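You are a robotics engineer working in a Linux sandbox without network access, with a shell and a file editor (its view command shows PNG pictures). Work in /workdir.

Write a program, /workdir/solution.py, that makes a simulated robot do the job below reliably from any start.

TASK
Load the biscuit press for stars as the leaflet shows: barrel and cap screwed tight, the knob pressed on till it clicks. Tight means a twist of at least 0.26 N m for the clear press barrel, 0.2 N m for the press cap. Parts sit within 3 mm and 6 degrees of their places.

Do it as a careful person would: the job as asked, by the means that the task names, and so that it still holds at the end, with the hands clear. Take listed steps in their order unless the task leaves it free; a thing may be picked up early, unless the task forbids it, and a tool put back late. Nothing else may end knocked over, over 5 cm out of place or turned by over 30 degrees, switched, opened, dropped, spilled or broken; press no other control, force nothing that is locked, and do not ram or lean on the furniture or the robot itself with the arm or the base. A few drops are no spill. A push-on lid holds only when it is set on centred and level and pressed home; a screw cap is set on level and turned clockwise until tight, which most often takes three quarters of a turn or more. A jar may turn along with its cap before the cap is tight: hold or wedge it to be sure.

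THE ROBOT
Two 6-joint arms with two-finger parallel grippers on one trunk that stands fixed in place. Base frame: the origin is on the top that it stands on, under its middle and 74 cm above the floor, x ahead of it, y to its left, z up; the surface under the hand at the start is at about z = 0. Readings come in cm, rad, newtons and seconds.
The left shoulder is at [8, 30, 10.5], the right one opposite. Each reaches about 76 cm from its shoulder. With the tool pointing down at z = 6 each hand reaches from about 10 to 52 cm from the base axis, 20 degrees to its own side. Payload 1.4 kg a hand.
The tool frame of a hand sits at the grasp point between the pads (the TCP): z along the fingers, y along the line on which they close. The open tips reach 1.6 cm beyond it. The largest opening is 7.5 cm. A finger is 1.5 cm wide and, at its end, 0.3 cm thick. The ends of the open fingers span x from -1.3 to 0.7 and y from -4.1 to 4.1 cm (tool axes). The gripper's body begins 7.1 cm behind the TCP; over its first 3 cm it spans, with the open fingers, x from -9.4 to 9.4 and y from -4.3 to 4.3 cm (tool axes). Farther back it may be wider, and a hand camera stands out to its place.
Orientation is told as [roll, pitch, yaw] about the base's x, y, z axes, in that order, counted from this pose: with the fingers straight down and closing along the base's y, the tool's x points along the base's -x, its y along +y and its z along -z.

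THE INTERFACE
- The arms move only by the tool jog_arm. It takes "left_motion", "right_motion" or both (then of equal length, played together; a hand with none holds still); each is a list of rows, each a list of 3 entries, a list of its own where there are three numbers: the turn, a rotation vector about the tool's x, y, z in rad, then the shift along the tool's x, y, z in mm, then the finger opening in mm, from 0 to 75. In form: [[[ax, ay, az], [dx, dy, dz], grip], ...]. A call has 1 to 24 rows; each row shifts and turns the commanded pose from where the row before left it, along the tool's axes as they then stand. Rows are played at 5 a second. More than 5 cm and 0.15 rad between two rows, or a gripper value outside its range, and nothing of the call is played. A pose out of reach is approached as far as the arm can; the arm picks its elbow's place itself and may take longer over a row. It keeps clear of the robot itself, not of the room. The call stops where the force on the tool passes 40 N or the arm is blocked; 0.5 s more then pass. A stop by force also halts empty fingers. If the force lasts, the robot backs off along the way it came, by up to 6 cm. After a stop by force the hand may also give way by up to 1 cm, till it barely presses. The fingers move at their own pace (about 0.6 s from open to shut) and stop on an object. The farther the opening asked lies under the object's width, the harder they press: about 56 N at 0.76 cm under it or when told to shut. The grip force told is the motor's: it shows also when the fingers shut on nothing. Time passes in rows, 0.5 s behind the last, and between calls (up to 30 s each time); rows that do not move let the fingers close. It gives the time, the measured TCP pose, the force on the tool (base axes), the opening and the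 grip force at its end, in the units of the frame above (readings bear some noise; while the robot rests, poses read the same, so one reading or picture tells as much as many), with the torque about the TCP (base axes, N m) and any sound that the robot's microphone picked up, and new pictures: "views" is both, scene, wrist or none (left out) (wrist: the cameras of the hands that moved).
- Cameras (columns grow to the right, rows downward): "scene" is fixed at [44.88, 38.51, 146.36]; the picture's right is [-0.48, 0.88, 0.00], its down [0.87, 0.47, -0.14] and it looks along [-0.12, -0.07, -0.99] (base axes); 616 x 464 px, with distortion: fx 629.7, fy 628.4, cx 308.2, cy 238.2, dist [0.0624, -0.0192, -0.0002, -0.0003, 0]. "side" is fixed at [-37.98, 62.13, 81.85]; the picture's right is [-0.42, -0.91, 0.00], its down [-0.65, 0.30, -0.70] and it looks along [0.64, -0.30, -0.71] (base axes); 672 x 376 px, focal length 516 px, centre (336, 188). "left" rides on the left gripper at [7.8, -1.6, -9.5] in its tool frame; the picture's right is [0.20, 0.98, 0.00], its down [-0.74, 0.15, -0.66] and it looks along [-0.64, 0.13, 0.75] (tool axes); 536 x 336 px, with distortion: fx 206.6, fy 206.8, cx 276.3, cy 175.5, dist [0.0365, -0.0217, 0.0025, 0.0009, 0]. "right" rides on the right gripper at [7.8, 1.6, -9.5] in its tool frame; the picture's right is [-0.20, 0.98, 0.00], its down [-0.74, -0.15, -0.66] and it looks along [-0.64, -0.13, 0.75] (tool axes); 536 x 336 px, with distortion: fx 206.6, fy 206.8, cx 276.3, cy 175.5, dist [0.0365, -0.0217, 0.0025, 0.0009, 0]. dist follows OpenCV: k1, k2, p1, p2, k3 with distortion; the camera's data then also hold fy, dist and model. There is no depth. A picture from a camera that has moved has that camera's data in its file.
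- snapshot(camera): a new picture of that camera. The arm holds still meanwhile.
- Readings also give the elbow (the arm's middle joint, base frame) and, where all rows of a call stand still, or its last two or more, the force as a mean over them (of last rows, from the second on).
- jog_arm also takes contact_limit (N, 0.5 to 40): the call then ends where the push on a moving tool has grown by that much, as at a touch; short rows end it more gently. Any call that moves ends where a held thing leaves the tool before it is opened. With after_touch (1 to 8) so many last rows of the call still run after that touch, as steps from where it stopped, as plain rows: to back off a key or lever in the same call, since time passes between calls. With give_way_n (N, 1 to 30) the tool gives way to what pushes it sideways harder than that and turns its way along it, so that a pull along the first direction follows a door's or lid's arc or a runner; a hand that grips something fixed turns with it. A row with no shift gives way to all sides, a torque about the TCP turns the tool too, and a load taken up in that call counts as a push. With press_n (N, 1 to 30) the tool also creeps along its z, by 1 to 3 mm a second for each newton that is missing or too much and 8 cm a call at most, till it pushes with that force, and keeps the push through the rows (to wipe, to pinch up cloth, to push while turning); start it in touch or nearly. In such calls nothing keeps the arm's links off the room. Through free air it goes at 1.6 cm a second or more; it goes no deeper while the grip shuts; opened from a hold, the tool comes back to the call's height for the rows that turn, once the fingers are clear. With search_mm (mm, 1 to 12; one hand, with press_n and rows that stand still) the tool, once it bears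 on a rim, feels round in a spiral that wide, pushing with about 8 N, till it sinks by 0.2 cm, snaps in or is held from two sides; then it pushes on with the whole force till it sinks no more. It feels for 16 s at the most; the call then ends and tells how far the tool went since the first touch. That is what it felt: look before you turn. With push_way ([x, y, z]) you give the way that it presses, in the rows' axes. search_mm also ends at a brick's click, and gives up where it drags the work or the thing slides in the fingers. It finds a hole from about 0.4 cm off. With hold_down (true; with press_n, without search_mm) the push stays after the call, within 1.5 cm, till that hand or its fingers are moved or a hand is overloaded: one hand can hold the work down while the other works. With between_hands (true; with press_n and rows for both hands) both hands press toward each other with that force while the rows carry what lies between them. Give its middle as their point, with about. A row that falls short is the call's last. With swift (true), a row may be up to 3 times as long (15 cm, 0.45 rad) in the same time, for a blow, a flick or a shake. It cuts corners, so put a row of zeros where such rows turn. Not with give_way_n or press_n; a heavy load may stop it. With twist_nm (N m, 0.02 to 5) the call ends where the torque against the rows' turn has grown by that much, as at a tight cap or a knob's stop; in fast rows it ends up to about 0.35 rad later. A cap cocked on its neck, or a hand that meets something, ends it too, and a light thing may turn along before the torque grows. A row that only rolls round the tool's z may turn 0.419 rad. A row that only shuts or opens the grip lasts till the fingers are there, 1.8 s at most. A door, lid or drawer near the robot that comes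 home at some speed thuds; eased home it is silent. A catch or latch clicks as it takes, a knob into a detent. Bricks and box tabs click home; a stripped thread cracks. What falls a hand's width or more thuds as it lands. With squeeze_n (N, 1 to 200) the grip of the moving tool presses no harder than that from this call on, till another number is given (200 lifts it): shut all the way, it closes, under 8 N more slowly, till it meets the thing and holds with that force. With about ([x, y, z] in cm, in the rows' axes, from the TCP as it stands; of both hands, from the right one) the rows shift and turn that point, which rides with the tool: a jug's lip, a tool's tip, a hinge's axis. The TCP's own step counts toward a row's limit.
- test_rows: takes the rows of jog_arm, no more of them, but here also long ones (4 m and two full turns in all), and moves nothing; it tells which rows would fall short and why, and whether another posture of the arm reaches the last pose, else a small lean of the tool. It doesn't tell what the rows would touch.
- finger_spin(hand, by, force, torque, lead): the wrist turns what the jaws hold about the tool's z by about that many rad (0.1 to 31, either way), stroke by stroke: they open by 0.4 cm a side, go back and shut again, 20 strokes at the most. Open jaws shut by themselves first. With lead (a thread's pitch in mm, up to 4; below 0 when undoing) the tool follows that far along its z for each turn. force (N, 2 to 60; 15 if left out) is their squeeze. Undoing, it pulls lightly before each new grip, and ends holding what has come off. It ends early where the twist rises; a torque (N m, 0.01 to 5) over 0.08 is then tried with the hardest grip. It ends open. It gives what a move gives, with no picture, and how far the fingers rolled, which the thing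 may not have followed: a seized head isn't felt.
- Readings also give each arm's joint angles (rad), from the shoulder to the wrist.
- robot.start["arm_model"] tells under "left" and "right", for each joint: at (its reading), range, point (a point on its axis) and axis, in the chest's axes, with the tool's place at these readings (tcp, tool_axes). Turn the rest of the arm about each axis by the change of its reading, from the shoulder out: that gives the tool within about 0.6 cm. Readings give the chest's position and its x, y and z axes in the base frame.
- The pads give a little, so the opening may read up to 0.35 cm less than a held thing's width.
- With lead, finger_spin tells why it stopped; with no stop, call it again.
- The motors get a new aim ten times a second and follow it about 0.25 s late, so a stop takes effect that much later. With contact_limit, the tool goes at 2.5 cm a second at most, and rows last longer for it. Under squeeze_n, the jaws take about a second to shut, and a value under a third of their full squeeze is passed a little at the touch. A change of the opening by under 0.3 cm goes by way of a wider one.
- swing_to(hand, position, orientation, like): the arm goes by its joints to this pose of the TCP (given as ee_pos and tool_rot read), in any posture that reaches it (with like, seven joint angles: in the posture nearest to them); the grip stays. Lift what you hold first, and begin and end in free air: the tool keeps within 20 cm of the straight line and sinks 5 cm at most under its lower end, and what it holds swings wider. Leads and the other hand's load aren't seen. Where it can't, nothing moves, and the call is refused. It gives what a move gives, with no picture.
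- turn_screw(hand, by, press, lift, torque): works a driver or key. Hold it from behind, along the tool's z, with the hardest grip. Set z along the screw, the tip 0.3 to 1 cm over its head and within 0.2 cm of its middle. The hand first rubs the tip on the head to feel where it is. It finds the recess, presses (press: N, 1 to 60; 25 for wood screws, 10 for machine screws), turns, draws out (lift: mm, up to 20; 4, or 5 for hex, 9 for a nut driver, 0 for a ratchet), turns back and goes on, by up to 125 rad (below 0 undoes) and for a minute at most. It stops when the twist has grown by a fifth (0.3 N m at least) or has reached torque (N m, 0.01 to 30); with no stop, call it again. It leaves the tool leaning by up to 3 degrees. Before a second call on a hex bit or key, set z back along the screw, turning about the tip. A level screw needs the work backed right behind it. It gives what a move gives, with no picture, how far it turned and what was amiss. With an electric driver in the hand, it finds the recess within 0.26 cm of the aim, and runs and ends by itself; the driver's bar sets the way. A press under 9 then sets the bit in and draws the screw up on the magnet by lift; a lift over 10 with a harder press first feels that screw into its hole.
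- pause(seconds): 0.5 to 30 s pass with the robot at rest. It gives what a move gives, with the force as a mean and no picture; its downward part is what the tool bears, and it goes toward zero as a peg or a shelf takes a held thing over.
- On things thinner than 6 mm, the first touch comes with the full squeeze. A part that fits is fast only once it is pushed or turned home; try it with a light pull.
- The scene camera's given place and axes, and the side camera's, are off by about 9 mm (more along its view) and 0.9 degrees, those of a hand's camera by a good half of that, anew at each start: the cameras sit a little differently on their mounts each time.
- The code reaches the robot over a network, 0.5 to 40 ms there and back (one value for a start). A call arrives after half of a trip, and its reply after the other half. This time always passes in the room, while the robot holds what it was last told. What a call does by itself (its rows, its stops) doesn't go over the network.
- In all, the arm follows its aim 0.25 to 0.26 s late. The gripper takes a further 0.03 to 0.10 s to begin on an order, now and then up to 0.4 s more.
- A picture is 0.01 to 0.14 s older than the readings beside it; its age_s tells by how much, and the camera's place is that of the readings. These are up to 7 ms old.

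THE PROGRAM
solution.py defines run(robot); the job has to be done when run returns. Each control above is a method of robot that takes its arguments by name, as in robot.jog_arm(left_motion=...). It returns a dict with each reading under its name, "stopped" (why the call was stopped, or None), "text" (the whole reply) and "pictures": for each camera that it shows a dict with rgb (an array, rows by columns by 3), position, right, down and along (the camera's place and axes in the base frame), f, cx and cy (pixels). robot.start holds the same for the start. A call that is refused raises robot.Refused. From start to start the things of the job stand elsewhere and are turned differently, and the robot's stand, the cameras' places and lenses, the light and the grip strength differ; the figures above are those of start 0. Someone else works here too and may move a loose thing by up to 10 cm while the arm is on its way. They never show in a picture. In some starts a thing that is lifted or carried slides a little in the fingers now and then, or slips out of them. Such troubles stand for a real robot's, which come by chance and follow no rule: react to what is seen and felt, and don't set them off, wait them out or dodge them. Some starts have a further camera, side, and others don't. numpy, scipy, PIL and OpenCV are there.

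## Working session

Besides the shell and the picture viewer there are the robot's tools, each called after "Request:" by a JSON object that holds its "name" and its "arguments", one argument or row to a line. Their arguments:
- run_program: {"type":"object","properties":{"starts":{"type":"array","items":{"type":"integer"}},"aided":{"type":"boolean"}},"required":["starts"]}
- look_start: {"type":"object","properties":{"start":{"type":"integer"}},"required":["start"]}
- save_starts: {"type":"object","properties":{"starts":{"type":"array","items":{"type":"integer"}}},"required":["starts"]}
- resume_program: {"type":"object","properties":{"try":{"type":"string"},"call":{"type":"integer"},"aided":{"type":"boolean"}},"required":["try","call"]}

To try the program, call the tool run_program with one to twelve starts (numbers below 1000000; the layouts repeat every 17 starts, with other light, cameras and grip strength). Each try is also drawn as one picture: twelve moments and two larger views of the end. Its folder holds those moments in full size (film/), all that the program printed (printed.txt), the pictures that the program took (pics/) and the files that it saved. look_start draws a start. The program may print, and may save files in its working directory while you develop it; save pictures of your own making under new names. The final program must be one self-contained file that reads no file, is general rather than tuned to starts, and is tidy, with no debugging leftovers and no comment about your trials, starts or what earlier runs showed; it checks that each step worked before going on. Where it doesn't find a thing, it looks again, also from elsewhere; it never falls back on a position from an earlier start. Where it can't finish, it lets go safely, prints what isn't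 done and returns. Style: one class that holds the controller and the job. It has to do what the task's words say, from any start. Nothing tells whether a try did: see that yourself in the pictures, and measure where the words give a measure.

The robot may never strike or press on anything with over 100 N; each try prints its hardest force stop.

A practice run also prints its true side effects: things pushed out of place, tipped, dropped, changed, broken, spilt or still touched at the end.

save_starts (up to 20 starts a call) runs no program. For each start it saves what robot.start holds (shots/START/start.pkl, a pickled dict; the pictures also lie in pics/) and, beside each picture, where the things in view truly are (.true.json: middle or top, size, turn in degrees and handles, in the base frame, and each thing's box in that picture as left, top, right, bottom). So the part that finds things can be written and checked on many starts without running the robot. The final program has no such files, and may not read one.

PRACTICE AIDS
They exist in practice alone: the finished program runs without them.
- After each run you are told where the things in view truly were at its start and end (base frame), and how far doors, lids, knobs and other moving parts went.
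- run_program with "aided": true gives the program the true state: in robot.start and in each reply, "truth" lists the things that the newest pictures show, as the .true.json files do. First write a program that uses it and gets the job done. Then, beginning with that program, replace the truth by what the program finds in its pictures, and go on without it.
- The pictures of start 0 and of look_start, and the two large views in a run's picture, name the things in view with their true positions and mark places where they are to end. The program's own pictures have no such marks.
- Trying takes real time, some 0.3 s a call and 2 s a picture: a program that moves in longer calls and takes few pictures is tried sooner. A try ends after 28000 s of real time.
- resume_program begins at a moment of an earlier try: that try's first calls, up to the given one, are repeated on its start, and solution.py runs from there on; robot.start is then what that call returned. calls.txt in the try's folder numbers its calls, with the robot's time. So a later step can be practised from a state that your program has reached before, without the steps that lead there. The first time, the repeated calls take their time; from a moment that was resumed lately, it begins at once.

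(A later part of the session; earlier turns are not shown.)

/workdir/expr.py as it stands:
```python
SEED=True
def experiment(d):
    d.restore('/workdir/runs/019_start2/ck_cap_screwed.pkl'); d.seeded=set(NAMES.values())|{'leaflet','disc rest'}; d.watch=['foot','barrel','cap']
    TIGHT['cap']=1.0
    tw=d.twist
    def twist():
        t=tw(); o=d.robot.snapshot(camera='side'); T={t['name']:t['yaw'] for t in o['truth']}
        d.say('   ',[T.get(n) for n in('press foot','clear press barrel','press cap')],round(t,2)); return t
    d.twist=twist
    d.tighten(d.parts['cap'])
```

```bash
            twists.append(self.twist() - zero)
            if np.mean(twists[-2:]) > TIGHT:
                break
        self.note(f'twists {np.round(twists[2:], 2)}')
        self.other.withdraw()
        self.doubt(foot, SLIDING)
        self.look()
        self.note('twisted')
        return np.mean(twists[-2:]) > TIGHT

    def get_ready(self):
        """For the right arm: rise between wall and leaflet to where it waits."""
        self.look(self.robot.start)
        for joints, pace in zip(RISING, (2, 3, 4.5)):
            if self.play([joints], pace, look=True):
                raise Failed('the right arm was held up')
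        self.surveying = False

    def hold(self, placed):
        """For the right arm: come over the leaflet and grip the foot, which is near a pose."""
        foot = self.parts['foot']
        self.assume(foot, placed, [0.4, 0.4, 0.4, DEG, DEG, DEG])
        self.assume(self.parts['barrel'], pose(Z * SEATS['barrel']), np.zeros(6), 'foot')
        towards = inverse(placed)[:3, :3] @ revolve(1, 0, 75 * DEG)
        grip = pose(axes=turn(Z * np.arctan2(towards[1], towards[0]))) @ self.grips(2.2, 80)[0]

        def goal(short):
            return self.solve(self.where(foot) @ grip @ pose(-short * Z), np.array([1.15, *RISING[-1][1:]]))[0]

        self.retreat = [[goal(9)[0], *RISING[-1][1:]], RISING[-1]]
        self.play([self.retreat[0], goal(9)], 4.5, look=True)
        self.retreat.insert(0, self.joints)
        for short in (7, 4, 0):
            self.expect(foot, in_view=True)
            self.play([goal(short)], 1.5, look=short > 0)
        self.fingers(0, squeeze_n=60)
        self.note('holding')
        if abs(self.width - GRIPS['foot'][1]) > 0.35:
            raise Failed('the right hand did not get hold of the foot')

    def withdraw(self):
        """For the right arm: let go and return to where it waits."""
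        if self.retreat:
            self.fingers(7.5)
            self.play(self.retreat, 3.5)
            self.retreat = []
EOF
cat > src/e_job.py <<'EOF'

    # ------------------------------------------------------------------ the steps of the leaflet

    def stand_foot(self, foot, slack=0.3):
        """See that the foot stands upright where there is room to work on it."""
        place = self.free_place(foot, slack)
        if self.held is foot or norm(place - self.where(foot)[:3, 3]) > 0.5:
            self.take(foot, place)
            self.put(place)

    def lay_in(self, part):
        """Drop a flat part into the foot, from as low as the fingertips allow."""
        foot = self.parts['foot']
        if part.parent == 'foot':
            self.flatten(part)
        else:
            heading = self.approach(part, foot)
            self.hover(foot, heading, self.above_tips() + 0.22)
            level = self.above_tips() + 0.22
            self.creep_over(lambda: self.top(foot) + level * Z, 0)
            self.lower(self.top(foot) + level * Z, 0)
            self.leave()
        if not self.seated(part):
            raise Failed(f'the {part.name} does not lie flat in the foot')

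    def flatten(self, part):
        """Push a flat part that has caught on the foot's rim inward, with the fingertips just above the rim."""
        foot = self.parts['foot']
        lean, grips = self.where(part)[:3, 2], self.grips(foot.height + 1.1, (0, 8, 16))
        across = np.arctan2(lean[1], lean[0]) + np.array([[-1], [1]]) * np.pi / 2
        spins = pose(axes=self.where(foot)[:3, :3].T @ turn(across * Z))
        index = self.best(*self.rate(self.where(foot) @ spins[:, None] @ grips, 1.5, opening=7.5, straddled=foot))
        if not index:
            raise Failed(f'no room to push the {part.name} in')
        self.reach_for(foot, spins[index[0]], grips[index[1]])
        self.fingers(5.05)
        self.fingers(6.5)
        self.assume(part, pose(Z * SEATS[part.name]), [0.1, 0.1, 0.15, 2 * DEG, 2 * DEG, 0], 'foot')
        self.rise(3)

    def screw_on(self, part):
        """Set a part on its thread, screw it down on the table and tighten it between the hands."""
        foot, rod = self.parts['foot'], self.parts['plunger']
        if part.parent == 'foot':
            self.grip_in_place(part)
            self.shut(part)
        else:
            heading = self.approach(part, rod if part.name == 'cap' else foot)
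            if part.name == 'cap':
                self.insert(rod, heading, 1.4, 0.6)
            self.insert(self.parts['barrel'] if part.name == 'cap' else foot, heading, 0, 0.2 + 0.2 * (part.name == 'cap'))
            self.held, part.turns = None, 0
            self.assume(part, pose(Z * (SEATS[part.name] + TURNS * PITCH)), [0.05, 0.05, 0.1, 0, 0, 0], 'foot')
        self.checkpoint(part.name + '_on')
        self.screw(part, max(TURNS + 0.15 - part.turns, 0.5))
        self.checkpoint(part.name + '_screwed')
        self.lift_press(part)
        tight = self.tighten()
        self.put(self.free_place(foot))
        if not tight:
            raise Failed(f'the {part.name} is not tight')

    def slide_in(self, part):
        """Lower a part into the barrel, or over the rod, as far as the fingers can follow it."""
        if part.parent == 'foot':
            return
        target = self.parts['plunger' if part.name == 'sleeve' else 'barrel']
        heading = self.approach(part, target)
        self.insert(target, heading, 0, 0.6)
        level = SEATS[part.name] + 0.1
        if part.name == 'dough':
            level = max(level, self.top(target)[2] + 0.4 + self.above_tips())
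        self.glide(self.bring(self.top(target) * [1, 1, 0] + level * Z, heading), pace=0.6, look=True)
        self.note('in')
        if self.where(part)[2, 3] > level + 0.8:
            raise Failed(f'the {part.name} is stuck')
        self.leave()

    def press_on(self, knob):
        """Set the knob on the rod and push, harder and harder, till it clicks."""
        rod = self.parts['plunger']
        if knob.parent == 'foot':
            self.shut_on(knob, *self.grip_in_place(knob))
        else:
            self.insert(rod, self.approach(knob, rod), 0, 0.6)
        for push in (8, 14, 20, 26, 32):
            if not self.clicked:
                self.bear(push)
        self.note(f'pushed {self.push} {self.clicked}')
        self.bear(0)
        self.leave()
        if not self.clicked:
            raise Failed('the knob has not clicked')

    # ------------------------------------------------------------------ the job

    def recover(self, part):
        """After a mishap: get the hands free of the press, and see anew where it and the part in work are."""
        foot = self.parts['foot']
        self.other.withdraw()
        if self.push:
            self.bear(0)
        if not self.held:
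            self.fingers(max(self.opening, self.width + 1.6))
        lowest = apply(self.tool(), self.load() if self.held else TIPS)[:, 2].min()
        close = norm((self.tool()[:3, 3] - self.middle(foot))[:2]) < 8 and self.held is not foot
        self.rise(max(max(12, close * self.hull(foot)[:, 2].max()) + 1.5 - lowest, 0.5))
        if self.held is foot:
            return
        views = self.locate(foot)
        if self.root(part) not in (foot, self.held) or part.parent == 'foot' and part.height < 1:
            self.locate(part, views)

    def attempt(self, step, part):
        """Carry out a step, trying again after mishaps."""
        self.busy = part
        for tries in range(6):
            try:
                if tries:
                    self.recover(part)
                    self.stand_foot(self.parts['foot'], slack=1.2)
                return step(part)
            except (Failed, self.robot.Refused) as trouble:
                self.note(f'FAILED {trouble}')
                if tries == 5 or isinstance(trouble, Missing):
                    raise Failed(str(trouble)) from trouble

    def stand_back(self):
        """Set down whatever is still held, and take the hands away."""
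        self.push = 0
        self.other.withdraw()
        if self.held:
            self.put(self.free_place(self.held))
        self.fingers(7.5)
        self.rise(3)

    def steps(self):
        return [('foot', self.stand_foot), ('star disc', self.lay_in), ('ring', self.lay_in), ('barrel', self.screw_on),
                ('dough', self.slide_in), ('plunger', self.slide_in), ('cap', self.screw_on), ('sleeve', self.slide_in),
                ('knob', self.press_on)]

    def work(self):
        steps = self.steps()
        try:
            self.survey()
            self.other.get_ready()
            while steps:
                name, step = steps[0]
                self.checkpoint(name)
                self.attempt(step, self.parts[name])
                steps.pop(0)
            print('The press is loaded for stars.')
        except (Failed, self.robot.Refused) as trouble:
            print(f'Stopped because {trouble}. Not done: ' + ', '.join(name for name, _ in steps) + '.')
        try:
            self.stand_back()
        except (Failed, self.robot.Refused) as trouble:
            print(f'Could not stand back because {trouble}.')


def run(robot):
    BiscuitPress(robot).work()
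EOF
python3 - <<'EOF'
p='/workdir/src/a_head.py'; s=open(p).read()
s=s.replace('''    """A step did not work."""
''','''    """A step did not work."""


class Missing(Failed):
    """A part was looked for everywhere."""
''')
s=s.replace("self.surveying, self.retreat = True, []","self.surveying, self.retreat, self.clicked = True, [], False")
open(p,'w').write(s)
p='/workdir/src/c_motion.py'; s=open(p).read()
s=s.replace('''        self.width = min(reply[self.side + '_grip_width'], 7.5)
''','''        self.width = min(reply[self.side + '_grip_width'], 7.5)
''').replace('''            trouble = self.reply['stopped'] or''','''            heard = self.reply['text'].partition('heard:')[2]
            self.clicked |= self.busy is self.parts['knob'] and ('snap' in heard or 'click' in heard)
            trouble = self.reply['stopped'] or''')
open(p,'w').write(s)
p='/workdir/tools/shim.py'; s=open(p).read()
s=s.replace('''        v=super().look(reply)
''','''        super().look(reply); v=s.view
''').replace("        return v\n","")
s=s.replace("and s.views:","and s.view:").replace("sh=s.views[-1].shown.get(n)","sh=s.view.shown.get(n)").replace('''(f" ev{sh.score:.2f}/{sh.share:.1f}" if sh else '')''','''(f" ev{sh:.2f}" if sh is not None else '')''')
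s=s.replace("('robot','views','other','start_views')","('robot','view','other')").replace("s.seeded=set()\n","s.seeded=set(); s.watch=['foot']\n")
s=s.replace("{r1(t['centre'])} t{t['tilt']} y{t['yaw']:.0f} d","{r1(t['centre'])} t{t['tilt']} d")
s=s.replace("        s.say(line)","        s.say(line+(' R' if s.side=='right' else ''))")
s=s.replace('''        line=f"[''','''        if tag.startswith('find'): return s.say(f'[{s.robot.n}] {tag}',s.robot.truth.get(tag[5:].split(' 0.')[0],{}).get('centre'))
        line=f"[''')
open(p,'w').write(s)
EOF
cat > exp8.py <<'EOF'
SEED=False
def experiment(d):
    d.work()
EOF
./build.sh exp8.py; python3 -c "
import pickle;L=pickle.load(open('/workdir/runs/019_start2/log.pkl','rb'));print(L[233]['text'][-300:],list(L[233].keys()))"
```

```text
t_grasp_force: 0.1
right_joint angles: [-0.007, -0.202, 0.0, 1.541, 0.202, 1.545, -0.457]
right_elbow: [2.72, -29.87, 36.54]
left joints allow a turn about the tool's z of: [2.094, -2.269]
chest position: [0.02, 0.01, 10.49]
chest axes: [[1.0, 0.0, 0.0], [0.0, 1.0, 0.0], [0.0, 0.0, 1.0]]
heard: snap ['stopped', 'text', 'time_s', 'left_ee_pos', 'left_tool_rot', 'left_ft_force', 'left_wrist_torque', 'left_grip_width', 'left_grasp_force', 'left_joint angles', 'left_elbow', 'right_ee_pos', 'right_tool_rot', 'right_ft_force', 'right_wrist_torque', 'right_grip_width', 'right_grasp_force', 'right_joint angles', 'right_elbow', "left joints allow a turn about the tool's z of", 'chest position', 'chest axes', 'heard', 'truth', 'pictures', 'call', 'kw', 'snap']
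```

```bash
cd /workdir; ls; wc -l src/*.py tools/*.py; cat build.sh res.sh exp8.py
```

```text
build.sh
exp1.py
exp2.py
exp3.py
exp4.py
exp5.py
exp6.py
exp7.py
exp8.py
exp9.py
expr.py
out
par.sh
pics
res.sh
runs
shots
solution.py
src
start0
tools
   242 src/a_head.py
   430 src/b_vision.py
   224 src/c_motion.py
   459 src/d_skills.py
   162 src/e_job.py
    75 tools/ba.py
    27 tools/cam.py
    22 tools/cover.py
    56 tools/dev.py
    47 tools/errm.py
    50 tools/fake.py
    53 tools/fing.py
    85 tools/fit.py
    22 tools/fnd.py
    20 tools/fric.py
    50 tools/kin.py
     9 tools/lay.py
    34 tools/meet.py
    13 tools/mont.py
    29 tools/off1.py
    59 tools/pnp.py
    24 tools/see.py
     7 tools/sheet.py
    61 tools/shim.py
    24 tools/stiff.py
    13 tools/tw.py
     9 tools/xs.py
  2306 total
#!/bin/bash
cd /workdir; cat src/[a-z]_*.py tools/shim.py $1 > solution.py; python3 -m pyflakes solution.py 2>/dev/null | head; python3 -c "import ast;ast.parse(open('solution.py').read())"
#!/bin/bash
# res.sh RUN STEP : go on from the checkpoint before a step
cat > /workdir/expr.py <<EOT
SEED=${3:-True}
def experiment(d):
    d.restore('/workdir/runs/$1/ck_${2// /_}.pkl'); d.seeded=set(NAMES.values())|{'leaflet','disc rest'}; d.watch=['foot']; d.look()
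    steps=d.steps(); steps=steps[[n for n,_ in steps].index('$2'):]
    for name,step in steps:
        if name in('cap','sleeve','knob'): d.watch=['foot','plunger']
        d.checkpoint(name); step(d.parts[name])
EOT
cd /workdir; ./build.sh expr.py; grep "== $2 after" runs/$1/dev.txt
SEED=False
def experiment(d):
    d.work()
```

```bash
cd /workdir; cat src/a_head.py src/b_vision.py
```

```text
"""Load the biscuit press for stars with the left arm, guided by its hand camera.

Every part is a body of revolution. Its outline is matched in the hand camera's pictures, and one Kalman
filter estimates from those matches both where the parts are and how the arm's readings differ from its true
pose. Lengths are in cm, angles in rad, poses are 4 x 4 matrices in the base frame.
"""
from types import SimpleNamespace as Record

import cv2
import numpy as np
from scipy.spatial.transform import Rotation

DEG = np.pi / 180
X, Y, Z = np.eye(3)
DOWN = np.diag([-1.0, 1.0, -1.0])           # tool axes with the fingers straight down
JOINTS = [0, 1, 3, 4, 5, 6]                 # the third of the seven listed joints is fixed
FRICTION = np.array([5, 7.5, 8, 5, 5, 5]) * 1e-3    # how far each joint trails its command
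STIFFNESS = np.array([80, 80, 80, 10, 10, 10]) * 100     # N cm for each rad that a joint is held off its aim
LASH = np.array([1.6, 0, 0, 0, 1.4, 0]) * 1e-3      # and how far its link trails the joint

# Half sections (radius, height), outer side going up. A third entry marks a rounded corner.
DISC = [[(0, 0), (2.44, 0), (2.44, 0.38, 1), (0, 0.38)]]
PARTS = {
    'foot': ('red', [[(2.65, 0), (3.69, 0), (3.69, 0.47), (2.99, 0.47), (2.99, 3.2), (2.65, 3.2), (2.65, 1.6),
                      (1.87, 1.6), (1.87, 1.3), (2.65, 1.3)]]),
    'star disc': ('yellow', DISC),
    'ring': ('black', [[(2.14, 0, 1), (2.49, 0, 1), (2.49, 0.32, 1), (2.14, 0.32, 1)]]),
    'barrel': ('clear', [[(2.26, 0), (2.45, 0), (2.45, 0.7), (2.45, 9.6), (2.56, 9.6), (2.56, 11), (2.26, 11), (2.26, 9.6),
                          (2.26, 0.7)]]),
    'dough': ('yellow', [[(0, 0), (1.82, 0, 1), (2.05, 0.3, 1), (2.05, 8.7, 1), (1.82, 9, 1), (0, 9)]]),
    'plunger': ('white', [[(0, 0), (2.13, 0), (2.13, 1.1), (0.49, 1.1, 1), (0.49, 9.78, 1), (0.4, 9.87), (0, 9.87)]]),
    'cap': ('red', [[(0.58, 0), (2.99, 0), (2.99, 1.7), (1.2, 1.7), (1.2, 2.75), (0.58, 2.75)]]),
    'sleeve': ('yellow', [[(0.6, 0), (1, 0), (1, 2.17), (0.6, 2.17)]]),
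    'knob': ('black', [[(0, 0), (1.26, 0), (1.26, 1.98, 1), (1.97, 1.98, 1), (1.97, 2.82, 1), (1.8, 3.07, 1),
                        (1.1, 3.3, 1), (0, 3.4)]]),
    'ribbon disc': ('green', DISC),
    'clover disc': ('blue', DISC),
}

# One finger, with y counted from its inner face: the edges that the camera sees, and its bulk.
FINGER_EDGES = [((0.68, 2.2, -4.76), (0.68, 0.76, -1.33), 16), ((0.67, 0.71, -1.13), (0.66, 0.28, 1.33), 10),
                ((0.65, 0.25, 1.49), (0.53, 0.04, 1.57), 3), ((-1.44, 0.02, 0.47), (-3.8, 0.16, -2.13), 12)]
FINGER_BULK = [(0.7, 0, 1.6), (0.7, 0.3, 1.6), (-0.9, 0, 1.4), (0.7, 2.4, -5.2), (0.7, 2.6, -7.4), (0.7, 0, -7.4),
               (-4.8, 0, -3), (-6, 2.4, -5.2)]

# The filter's state: errors of the arm and of the camera's mount, then six numbers for each part.
OFFSET, PLAY, SAG, STAND, WRIST, MOUNT = (slice(a, b) for a, b in
                                          ((0, 6), (6, 12), (12, 18), (18, 24), (24, 30), (30, 36)))
ARM_SPREAD = np.r_[np.array([0.8, 1, 1, 3, 2, 2]) * DEG, [0.1 * DEG] * 6, 0, [0.4 * DEG] * 3, 0, 0,
                   2, 2, 1, 0.5 * DEG, 1 * DEG, 0, [0.2] * 3, [0.5 * DEG] * 3, [0.55] * 3, [0.5 * DEG] * 3]
SEEN, SURE = 0.25, 0.42                     # the evidence that bears out an expected part, and a new find
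FAR = 60                                    # the farthest that a part is looked for from
CELL = 12                                   # places of the table's grid, each way, that share one outline
TABLE = np.stack(np.meshgrid(np.arange(20 * CELL) * 0.4 - 18, np.arange(12 * CELL) * 0.4 - 12, 0, indexing='ij'), -1)[:, :, 0]
REST = 1.8                                  # the height of the rest that the discs lie on

# Spheres (x, y, z, radius) that cover a finger, and the rest of the hand with its camera.
FINGER_SPHERES = np.array([(x, size, z, size) for z, far, size in
                           ((1.4, -0.9, 0.18), (0.5, -1.5, 0.24), (-0.8, -2.6, 0.35), (-2.3, -4, 0.6), (-4, -5.5, 1),
                            (-5.8, -7, 1.3)) for x in np.linspace(0.7 - size, far + size, 3)])
HAND_SPHERES = np.array([(x, y, -8.6, 1.6) for x in (-0.6, -3.1, -5.6, -8) for y in (-4.6, -2.3, 0, 2.3, 4.6)] +
                        [(-4.4, 0, -12, 3.6), (-4.4, 0, -16.5, 4), (8.2, -0.8, -10, 3), (5, -0.8, -12.5, 1.3),
                         (2, -0.8, -14, 1.3)])

# How each part is gripped: the height of the pads on it, its width there, the squeeze and the tool's best tilts.
PAD = np.array([-0.2, 0, 0.6])
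TIPS = np.array([[-0.9, 0, 1.6], [0.7, 0, 1.6]])
GRIPS = {'foot': (2.4, 5.95, 30, (10, 20, 30)), 'star disc': (0.85, 4.85, 25, (0, 8, 16)),
         'ring': (0.85, 4.9, 25, (0, 8, 16)), 'barrel': (9.9, 5.1, 60, (16, 20, 24)),
         'dough': (8.3, 3.7, 20, (22, 26, 30, 34, 38)), 'plunger': (8.8, 0.95, 30, (22, 26, 30)),
         'cap': (1.5, 5.95, 60, (18, 21, 24, 27)), 'sleeve': (1.7, 1.95, 30, (21, 24, 27, 30)),
         'knob': (2.6, 3.9, 60, (22, 26, 30))}
STEEP = tuple(range(35, 76, 5))             # tilts for what stands far off or lies on its side
# Where each part belongs: the height of its lower end over the foot's.
SEATS = {'star disc': 1.6, 'ring': 2.0, 'barrel': 2.4, 'dough': 2.0, 'plunger': 11.0, 'cap': 12.2, 'sleeve': 15.0,
         'knob': 19.3}
TURNS, PITCH = 3, 0.2                       # of both threads
TIGHT = 0.55                                # N m: what either thread needs, and as much again for friction
# Where the left hand holds the press for the right one, and the right arm's way up between wall and leaflet.
MEETING = (30, 17.3, 21.5, -19 * DEG, -19 * DEG, 0)
RISING = [(-0.115, 0.45, 1.28, 1.43, 1.57, 0), (-0.14, -0.25, 1.35, 1.35, 1.57, 0), (0, -0.2, 1.55, 0.2, 1.55, -0.45)]
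HEADINGS = np.arange(-180, 180, 10) * DEG
# Where the hand looks from: distance and bearing from the arm's base, outward tilt and roll.
SURVEY = [(44, -10, 14, -30), (36, -30, 7, -60), (44, -20, 14, 30), (44, -8, 14, 45), (36, 0, 7, 90), (28, 10, 7, 90),
          (30, 5, 7, 0), (16, 30, 7, 0), (16, 5, 7, 40), (24, -20, 7, -20), (16, -25, 7, -30), (22, -45, 7, 10),
          (16, -50, 7, 60), (16, -70, 7, 30), (16, -72, 7, 90)]
STANDING = np.array([1, 1, 0.02, 0, 0, 0])  # the ways in which a standing part can be off
SLIDING = np.array([0.35, 0.02, 0.35, DEG, 7 * DEG, DEG])       # and one that slides between the pads


class Failed(Exception):
    """A step did not work."""


class Missing(Failed):
    """A part was looked for everywhere."""


def norm(v):
    return np.linalg.norm(v, axis=-1)


def unit(v):
    return v / (norm(v)[..., None] + 1e-12)


def turn(vector):
    """Rotation matrices of rotation vectors."""
    vector = np.asarray(vector, float)
    k = np.cross(np.eye(3), vector[..., None, :])
    angle = norm(vector)[..., None, None] / np.pi
    return np.eye(3) + np.sinc(angle) * k + np.sinc(angle / 2) ** 2 / 2 * k @ k


def pose(position=(0, 0, 0), axes=np.eye(3)):
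    out = np.zeros(np.broadcast_shapes(np.shape(position)[:-1], np.shape(axes)[:-2]) + (4, 4))
    out[..., :3, :3], out[..., :3, 3], out[..., 3, 3] = axes, position, 1
    return out


def nudge(six):
    """The pose of a shift and a rotation vector."""
    return pose(six[..., :3], turn(six[..., 3:]))


def change(a, b):
    """The shift and rotation vector from pose a to pose b, in their common frame."""
    r = b[..., :3, :3] @ np.swapaxes(a[..., :3, :3], -1, -2)
    spin = Rotation.from_matrix(r.reshape(-1, 3, 3)).as_rotvec().reshape(r.shape[:-1])
    return np.concatenate([b[..., :3, 3] - a[..., :3, 3], spin], -1)


def apply(frame, points):
    """Points (n x 3) of a frame, or of each of a stack of frames, in the frame's parent."""
    return points @ np.swapaxes(frame[..., :3, :3], -1, -2) + frame[..., None, :3, 3]


def revolve(radius, height, angle):
    return np.stack(np.broadcast_arrays(radius * np.cos(angle), radius * np.sin(angle), height), -1)


def sample(image, pixels):
    """Values of an image at rows of sub-pixel places."""
    flat = pixels.reshape(-1, pixels.shape[-2], 2).astype(np.float32)
    blocks = [cv2.remap(image, flat[i:i + 30000], None, cv2.INTER_LINEAR, borderMode=cv2.BORDER_REPLICATE)
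              for i in range(0, len(flat), 30000)]
    return np.concatenate(blocks).reshape(*pixels.shape[:-1], -1)


inverse = np.linalg.inv


class BiscuitPress:
    """The controller of the left arm and the job that it does."""

    def __init__(self, robot, side='left'):
        self.robot, self.side = robot, side
        start = robot.start
        model, chest = start['arm_model'][side], np.array(start['chest position'])
        self.home = np.array(model['at'])[JOINTS]
        self.limits = np.array(model['range'])[JOINTS]
        self.pivots = np.array(model['point'])[JOINTS] + chest
        self.axes = unit(np.array(model['axis'])[JOINTS])
        self.home_tool = pose(model['tcp'] + chest, Rotation.from_matrix(np.transpose(model['tool_axes'])).as_matrix())
        self.base = self.pivots[0] * [1, 1, 0]

        self.parts = {name: self.make_part(name, slot) for slot, name in enumerate(PARTS)}
        spread = np.r_[ARM_SPREAD, np.zeros(6 * len(PARTS))]
        self.state, self.covariance = np.zeros(len(spread)), np.diag(spread ** 2)
        self.joints = np.array(start[side + '_joint angles'])[JOINTS]
        self.lash = np.zeros(6)
        self.read(start)
        self.aim, self.bias, self.opening, self.push = self.joints, np.zeros(6), 7.5, 0
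        # At the start the fingertips are where they are read, give or take little.
        tools = self.tool(self.joints, 1e-5 * np.eye(len(spread) + 1, len(spread), -1))
        rates = (tools[1:, :3, 3] - tools[0, :3, 3]) / 1e-5
        self.covariance = self.fuse(rates @ rates.T / 0.2 ** 2, self.state, self.state)[1]

        lens = start['pictures'][side]
        self.focal, self.centre = np.array([lens['f'], lens.get('fy', lens['f'])]), np.array([lens['cx'], lens['cy']])
        self.distortion = lens.get('dist', [0] * 5)
        axes = Rotation.from_matrix(np.transpose([lens['right'], lens['down'], lens['along']])).as_matrix()
        self.mount = inverse(self.reading(self.joints)) @ pose(lens['position'], axes)
        self.view = self.held = self.busy = None
        self.leaflet = self.rest = None
        self.surveying, self.retreat, self.clicked = True, [], False
        self.other = type(self)(robot, 'right') if side == 'left' else None

    # ------------------------------------------------------------------ the arm's geometry

    def links(self, joints):
        """How far each link has moved from its place in the arm model."""
        spin = turn(self.axes * (joints - self.home)[..., None])
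        steps = pose(self.pivots - (spin @ self.pivots[..., None])[..., 0], spin)
        for j in range(1, 6):
            steps[..., j, :, :] = steps[..., j - 1, :, :] @ steps[..., j, :, :]
        return steps

    def reading(self, joints):
        """The tool's pose as the robot reads it at these joint angles."""
        return self.links(joints)[..., 5, :, :] @ self.home_tool

    def skeleton(self, joints):
        """A point on each joint's axis, and the axes."""
        links = self.links(joints)
        return apply(links, self.pivots[:, None])[..., 0, :], (links[..., :3, :3] @ self.axes[..., None])[..., 0]

    def tool(self, joints=None, state=None):
        """The tool's true pose at these joint readings."""
        joints = self.joints if joints is None else joints
        state = self.state if state is None else state
        points, axes = self.skeleton(joints)
        weight = apply(self.reading(joints), np.array([[-4.4, 0, -12]]))
        load = (np.cross(weight - points, -Z) * axes).sum(-1) / 20 - [0, 1.3, 1, 0, 0, 0]
        bent = joints + state[..., OFFSET] + state[..., PLAY] + state[..., SAG] * load
        stand = pose(self.base) @ nudge(state[..., STAND]) @ pose(-self.base)
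        return stand @ self.reading(bent) @ nudge(state[..., WRIST])

    def camera(self, joints, state=None):
        state = self.state if state is None else state
        return self.tool(joints, state) @ self.mount @ nudge(state[..., MOUNT])

    def solve(self, goal, guess=None):
        """Joint readings that put the tool truly at the goals, and how far they stay from the joints' ends."""
        if guess is None:
            wrist = apply(goal, np.array([[-4.4, 0, -16.0]]))[..., 0, :] - self.base
            guess = np.zeros(goal.shape[:-2] + (6,)) + [0, 0.1, 1.5, 1.2, np.pi / 2, 0]
            guess[..., 0] = -np.arctan2(wrist[..., 1], wrist[..., 0])
            guess[..., 5] = (change(self.reading(guess), goal)[..., 3:] * self.axes[5]).sum(-1)
        joints, scale = np.zeros(goal.shape[:-2] + (6,)) + guess, np.array([0.05, 0.05, 0.05, 1, 1, 1])
        for _ in range(20):
            tool, (points, axes) = self.tool(joints), self.skeleton(joints)
            miss = change(tool, goal) * scale
            if np.abs(miss).max() < 1e-4:
                break
            rates = np.concatenate([np.cross(axes, tool[..., None, :3, 3] - points), axes], -1) * scale
            step = np.linalg.solve(rates @ np.swapaxes(rates, -1, -2) + 1e-4 * np.eye(6), rates @ miss[..., None])[..., 0]
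            joints = joints + step / np.maximum(1, np.abs(step).max(-1, keepdims=True) / 0.5)
        joints = (joints + np.pi) % (2 * np.pi) - np.pi
        room = np.minimum(joints - self.limits[:, 0], self.limits[:, 1] - joints).min(-1)
        return joints, np.where(np.abs(miss).max(-1) < 2e-3, room, -1.0)

    # ------------------------------------------------------------------ the parts

    @staticmethod
    def make_part(name, slot):
        """Sample a part's section: its rims, its sides, its skin and a map of where it is solid."""
        colour, sections = PARTS[name]
        radius, height = (max(corner[k] for section in sections for corner in section) for k in (0, 1))
        solid = np.zeros((int(height * 50) + 10, int(radius * 50) + 10), np.uint8)
        rims, sides, skin, drums = [], [], [], []
        for section in sections:
            corners = np.array([corner[:2] for corner in section], float)
            along = np.roll(corners, -1, 0) - corners
            normals = unit(along)[:, ::-1] * [1, -1]
            filled = np.where(corners[:, :1] == 0, corners - [0.1, 0], corners)
            cv2.fillPoly(solid, [np.int32(np.round((filled * 50 + 4) * 16))], 1, shift=4)
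            for i, corner in enumerate(corners):
                count = max(20, int(corner[0] * 28)) if corner[0] else 0
                rims += [(*corner, (k + 0.5) * 2 * np.pi / count, *normals[i - 1], *normals[i], len(section[i]) == 2)
                         for k in range(count)]
                if along[i, 1] > 0 and corner[0] > 0:
                    drums.append((max(corner[0], corner[0] + along[i, 0]), corner[1], corner[1] + along[i, 1]))
                count = int(norm(along[i]) / 0.22)
                for k in range(count):
                    r, z = corner + along[i] * (k + 0.5) / count
< truncated lines 267-437 >
...lues, 0))
        shift = self.project(sight.points + root.T[:, None, :3] + np.cross(root.T[:, None, 3:], sight.points - sight.middle))
        blur = np.sqrt((norm(shift - self.project(sight.points)) ** 2).mean(1)) + 1e-6
        random, best, reach = np.random.default_rng(0), np.zeros((1, 6)), 1.5 * blur.max()
        while True:
            count = int(np.clip(30 * reach ** 2, 60, 2000))
            tries = best[np.arange(count) % len(best)] + random.normal(size=(count, 6)) * np.minimum(1.5, reach / blur)
            tries = np.vstack([best, tries])
            score = self.evidence(view, sight, colour, tries @ root.T, soft=reach > 2.5)
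            order = np.argsort(0.006 * (tries ** 2).sum(1) - score)
            if reach < 0.7:
                return root @ tries[order[0]], score[order[0]]
            best, reach = tries[order[:5]], min(reach / 2, 3)

    @staticmethod
    def find_edges(view, pixels, normals, reach):
        """Along each normal: how far off the likeliest edge is, and its contrast (above 0 if it brightens)."""
        steps = np.arange(-reach - 0.75, reach + 0.8, 0.25)
        lines = pixels[:, None] + steps[:, None] * normals[:, None]
        profile = sum(sample(view.image, lines + k * normals[:, None, ::-1] * [1, -1]) for k in (-1, 0, 1)) / 3
        slope = profile[:, 4:] - profile[:, :-4]
        contrast, steps = norm(slope), steps[2:-2]
        peaks = (contrast[:, 1:-1] >= contrast[:, :-2]) & (contrast[:, 1:-1] > contrast[:, 2:])
        merit = peaks * np.sqrt(contrast[:, 1:-1]) * np.exp(-(steps[1:-1] / reach) ** 2)
        row, at = np.arange(len(pixels)), merit.argmax(1) + 1
        a, b, c = contrast[row, at - 1], contrast[row, at], contrast[row, at + 1]
        offset = steps[at] + 0.125 * (a - c) / np.minimum(a - 2 * b + c, -1e-3)
        found = merit.max(1) > 0
        return offset * found, b * np.sign(slope[row, at].sum(1)) * found

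    # ------------------------------------------------------------------ the filter

    def predict(self, view, state, names):
        """For the named parts and the fingers: their sights, and how these move with the state."""
        states = state + 1e-5 * np.eye(len(state) + 1, len(state), -1)
        tool = self.tool(view.joints, states)
        back = inverse(tool @ self.mount @ nudge(states[:, MOUNT]))
        seen = {part.name: back @ self.where(part, view.joints, states) for part in self.known()}
        others = [(self.parts[name], poses[0]) for name, poses in seen.items()]
        seen['fingers'], sights = back @ tool, {}
        for name in names:
            poses = seen[name]
            sight = (self.finger_sight(view, poses[0]) if name == 'fingers' else
                     self.sight(self.parts[name], poses[0], view, others))
            if len(sight.points) >= 8:
                poses = poses @ pose(apply(inverse(poses[0]), sight.middle[None])[0])
                sight.rates = change(poses[0], poses[1:]).T / 1e-5
                sights[name] = sight
        return sights

    def measure(self, view, sights, reach, moves=None):
        """The information matrix and vector that the edges near some sights give about a change of the state."""
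        matrix, vector = np.zeros_like(self.covariance), np.zeros_like(self.state)
        for name, sight in sights.items():
            move = moves[name] if moves else np.zeros(6)
            arms = sight.points - sight.middle
            points = sight.points + move[:3] + np.cross(move[3:], arms)
            pixels = self.project(points)
            offset, contrast = self.find_edges(view, pixels, sight.normals, reach)
            pull = np.stack([((self.project(points + 1e-3 * e) - pixels) * sight.normals).sum(1) for e in (X, Y, Z)], 1) / 1e-3
            rows = np.c_[pull, np.cross(arms, pull), np.sign(contrast)]     # the last column: bright sides bloom
            weight = contrast ** 2 / (contrast ** 2 + 150) / (1 + (offset / (0.4 * reach)) ** 2) / 0.7 ** 2
            weight *= min(1, 120 / (weight.sum() + 1e-9))
            h, g = rows.T @ (rows * weight[:, None]), rows.T @ (weight * (offset + rows[:, :6] @ move))
            bloom = h[:6, 6] / (h[6, 6] + 1 / 0.25 ** 2)
            matrix += sight.rates.T @ (h[:6, :6] - np.outer(bloom, h[6, :6])) @ sight.rates
            vector += sight.rates.T @ (g[:6] - bloom * g[6])
        return matrix, vector

    def fuse(self, matrix, vector, around):
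        """The state and covariance after a measurement that was taken around another state."""
        covariance = np.linalg.solve(np.eye(len(around)) + self.covariance @ matrix, self.covariance)
        covariance = (covariance + covariance.T) / 2
        return self.state + covariance @ (vector + matrix @ (around - self.state)), covariance

    def drift(self, moved):
        """The play in the joints changes as they move."""
        keep = np.ones(len(self.state))
        keep[PLAY] = np.exp(-np.abs(moved) / 0.03 - norm(moved) / 0.5)
        self.state[PLAY] -= self.lash
        self.state, self.covariance = self.state * keep, self.covariance * np.outer(keep, keep)
        self.covariance[PLAY, PLAY] += np.diag((1 - keep[PLAY] ** 2) * ARM_SPREAD[PLAY] ** 2)
        self.lash = np.clip(self.lash - moved, -LASH, LASH)
        self.state[PLAY] += self.lash

    def root(self, part):
        """The part that a part moves with."""
        return self.parts.get(part.parent, part)

    def jump(self, part):
        """How far a part may slide in the fingers, or be pushed on the table, between two pictures."""
        return SLIDING if part.parent == 'hand' else 0.5 * STANDING + [0, 0, 0, 0, 0, 0.1 * (part.rest[2, 2] < 0.9)]

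    def notice(self, view, sights):
        """Doubt the place of any near part that fits the view much better a little way off."""
        for name, sight in sights.items():
            if name in PARTS and sight.share > 0.3 and norm(sight.middle) < 24 and name not in ('ring', 'star disc') * (
                    self.parts[name].parent == 'foot'):
                part = self.root(self.parts[name])
                usual, rates = sight.rates @ self.covariance @ sight.rates.T, sight.rates[:, part.slot] * self.jump(part)
                here, there = (self.lock_on(view, sight, PARTS[name][0], spread)[1] for spread in (usual, usual + rates @ rates.T))
                if there > max(SURE, here + 0.2):
                    self.doubt(part, self.jump(part))
                    self.note(f'JUMP {name} {here:.2f} {there:.2f}')

    def track(self, view, names):
        """Match some parts, or the fingers, in a view and update the filter. Notes the evidence for each in the view."""
        sights, moves = self.predict(view, self.state, names), {}
        if len(names) > 1:
            self.notice(view, sights)
        for name, sight in sights.items():
            colour = PARTS[name][0] if name in PARTS else None
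            move, score = self.lock_on(view, sight, colour, sight.rates @ self.covariance @ sight.rates.T)
            if sight.share > 0.2:
                view.shown[name] = score
                if score > SEEN:
                    moves[name] = move
        view.matched = list(moves)
        state, sights = self.state, {name: sights[name] for name in moves}
        for reach in (2.5, 2, 1.5):
            state, covariance = self.fuse(*self.measure(view, sights, reach, moves), state)
            sights, moves = self.predict(view, state, view.matched) if reach > 1.5 else None, None
        self.state, self.covariance = state, covariance
        self.mask_hand(view)

    # ------------------------------------------------------------------ searching the pictures

    def lying(self, part):
        """A part's pose on its side, with all that is mounted on it: its top towards x, its middle over the origin."""
        rims = [part.rims[:2]] + [other.rims[:2] + [[0], [SEATS[other.name]]] for other in self.known()
                                  if other.parent == part.name]
        tilts, (r, z) = np.arange(55, 125, 0.25) * DEG, np.hstack(rims)[..., None]
        lowest = r * np.sin(tilts) - (z - part.height / 2) * np.cos(tilts)
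        stable = (lowest.max(0) + (z.max() - part.height) / 2 * np.cos(tilts)).argmin()
        return pose(Z * lowest[:, stable].max(), turn(Y * tilts[stable])) @ pose(-Z * part.height / 2)

    @staticmethod
    def worth(sight):
        """How much a sight counts: less where it is far off or partly hidden."""
        return min(1, sight.share + 0.2) * min(1, (30 / norm(sight.middle)) ** 0.5)

    def scan(self, part, attitude, views, area):
        """For each place of the table's grid: how much the views suggest that the part is there in an attitude."""
        offsets = (TABLE[:CELL, :CELL] - TABLE[:CELL, :CELL].mean((0, 1))).reshape(-1, 3)
        cells = np.argwhere(area.reshape(len(area) // CELL, CELL, -1, CELL).any((1, 3))) * CELL
        placed = pose(TABLE[cells[:, 0], cells[:, 1]] - offsets[0]) @ attitude
        total = np.zeros(area.shape)
        for view in views:
            back = inverse(self.camera(view.joints))
            moves = np.c_[offsets @ back[:3, :3].T, 0 * offsets]
            middles = apply(back @ placed, Z[None] * part.height / 2) + moves[:, :3]
            shown = self.unmasked(view, self.project(middles)) & (middles[..., 2] > 4) & (norm(middles) < FAR)
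            scores, worths = np.zeros((2, *area.shape), np.float32)
            for k in np.flatnonzero(shown.any(1)):
                sight, (i, j) = self.sight(part, back @ placed[k], view), cells[k]
                if sight.share > 0.3 and len(sight.points) >= 8:
                    scores[i:i + CELL, j:j + CELL].flat = self.evidence(view, sight, part.colour, moves, soft=True)
                    worths[i:i + CELL, j:j + CELL].flat = self.worth(sight) * shown[k]
            total += worths * (0.7 * cv2.dilate(scores, np.ones((3, 3))) + 0.3 * scores - 0.22)
        return total * area

    def suppose(self, part, local, spread, views, parent=None):
        """How well the views bear out that a part is near a pose, and what would follow from it."""
        before = self.state, self.covariance, part.rest, part.parent
        self.state, self.covariance = self.state.copy(), self.covariance.copy()
        self.assume(part, local, spread, parent, apply(local, Z[None] * part.height / 2)[0])
        sights = [(self.predict(view, self.state, [part.name]).get(part.name), view) for view in views]
        sights = [(self.worth(sight) ** 3, view) for sight, view in sights
                  if sight and sight.share > 0.3 and norm(sight.middle) < FAR]
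        total = np.array([0, 0.1])
        for worth, view in sorted(sights, key=lambda pair: -pair[0])[:5]:
            self.drift(np.full(6, 0.5))
            self.track(view, [part.name])
            total += worth * np.array([view.shown.get(part.name, 0), 1])
        self.drift(np.full(6, 0.5))
        find = Record(score=total[0] / total[1], place=self.middle(part), belief=(self.state, self.covariance, part.rest, parent))
        self.state, self.covariance, part.rest, part.parent = before
        return find

    def candidates(self, part, attitudes, views, area):
        """The likeliest finds of a part in some attitudes. What lies on its side is tried both ways round."""
        maps, finds = np.array([self.scan(part, attitude, views, area) for attitude in attitudes]), []
        least = 0.02
        for _ in range(6):
            if maps.max() > least:
                k, i, j = np.unravel_index(maps.argmax(), maps.shape)
                for attitude in attitudes[k % 12::12]:
                    spread = [0.8, 0.8, 0.02, 0, 0, 0.12 * (attitude[2, 2] < 0.9)]
                    finds.append(self.suppose(part, pose(TABLE[i, j]) @ attitude, spread, views))
                least = max(least, 0.4 * maps.max() * (finds[-1].score > SEEN))
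                maps[:, norm(TABLE - TABLE[i, j]) < 2] = 0
        return finds

    def search(self, part, views, around=(0, 0, 0), within=99):
        """The best find of a part in the views: upright, in its seat or else lying."""
        near = (np.abs(norm(TABLE - self.base) - 39) < 31) & (norm(TABLE - np.multiply(around, [1, 1, 0])) < within)
        for other in self.known():
            if other is not part and other.parent is None:
                near &= self.to_part(other, TABLE + 0.2 * Z + self.where(other)[2, 3] * Z) > 0.7 * part.radius
        table = near & (self.to_room(TABLE + 0.5 * Z) > 0)
        finds = [Record(score=0)]
        if part.height < 1:
            finds += self.candidates(part, [pose(Z * REST)], views, table if self.rest is None else near & ~table)
        if part.height > 1 or self.rest is not None:
            finds += self.candidates(part, [pose()], views, table)
        if part.name in SEATS and part is self.busy:
            spread = [0.15, 0.15, 0.4, 0.2, 0.2, 0] if part.height < 1 else [0.1, 0.1, 0.4, 0.02, 0.02, 0]
            finds.append(self.suppose(part, pose(Z * (SEATS[part.name] + 0.3)), spread, views, 'foot'))
        if part.height > 1 and max(find.score for find in finds) < SURE:
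            finds += self.candidates(part, pose(axes=turn(np.arange(0, 360, 15)[:, None] * DEG * Z)) @ self.lying(part), views, table)
        return max(finds, key=lambda find: find.score)

    def find_leaflet(self, views):
        """Fit the leaflet's lower edge and sides. It leans back on the right of the parts, facing them."""
        edges = np.linspace([(-21, 0, 0), (-21, 0, 0), (21, 0, 0)], [(21, 0, 0), (-21, 0, 24), (21, 0, 24)], 14, axis=1)
        random, spread = np.random.default_rng(0), np.array([20, 10, 20 * DEG])
        tries = [38, -2, 0] + random.uniform(-1, 1, (12000, 3)) * spread
        for size in (0.06, 0.04, 0.02, 0.01, 0.005):
            frames = pose(tries * [1, 1, 0], turn(tries[:, 2:] * Z) @ turn(X * 35.5 * DEG))
            scores = np.zeros(len(tries))
            for view in views:
                points = apply(inverse(self.camera(view.joints)) @ frames, edges.reshape(-1, 3)).reshape(-1, *edges.shape)
                pixels = self.project(points)
                dx, dy = np.moveaxis(unit(np.gradient(pixels, axis=2)), -1, 0)
                grain = sample(view.soft, pixels)
                shown = self.unmasked(view, pixels) & (points[..., 2] > 5)
                scores += (shown * (grain[..., 0] * (dy * dy - dx * dx) - grain[..., 1] * 2 * dx * dy)).sum((1, 2))
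            best = tries[np.argsort(-scores)[:int(800 * size)]]
            tries = np.vstack([best, best[np.arange(1000) % len(best)] + random.normal(size=(1000, 3)) * size * spread])
        self.leaflet = frames[scores.argmax()]

    def find_rest(self):
        """The rest lies under the row of discs."""
        row = np.array([self.middle(part) * [1, 1, 0] for part in self.known() if part.height < 1])
        along = np.linalg.svd(row - row.mean(0))[2][0]
        self.rest = pose(row.mean(0), turn(Z * np.arctan2(along[1], along[0])))
```

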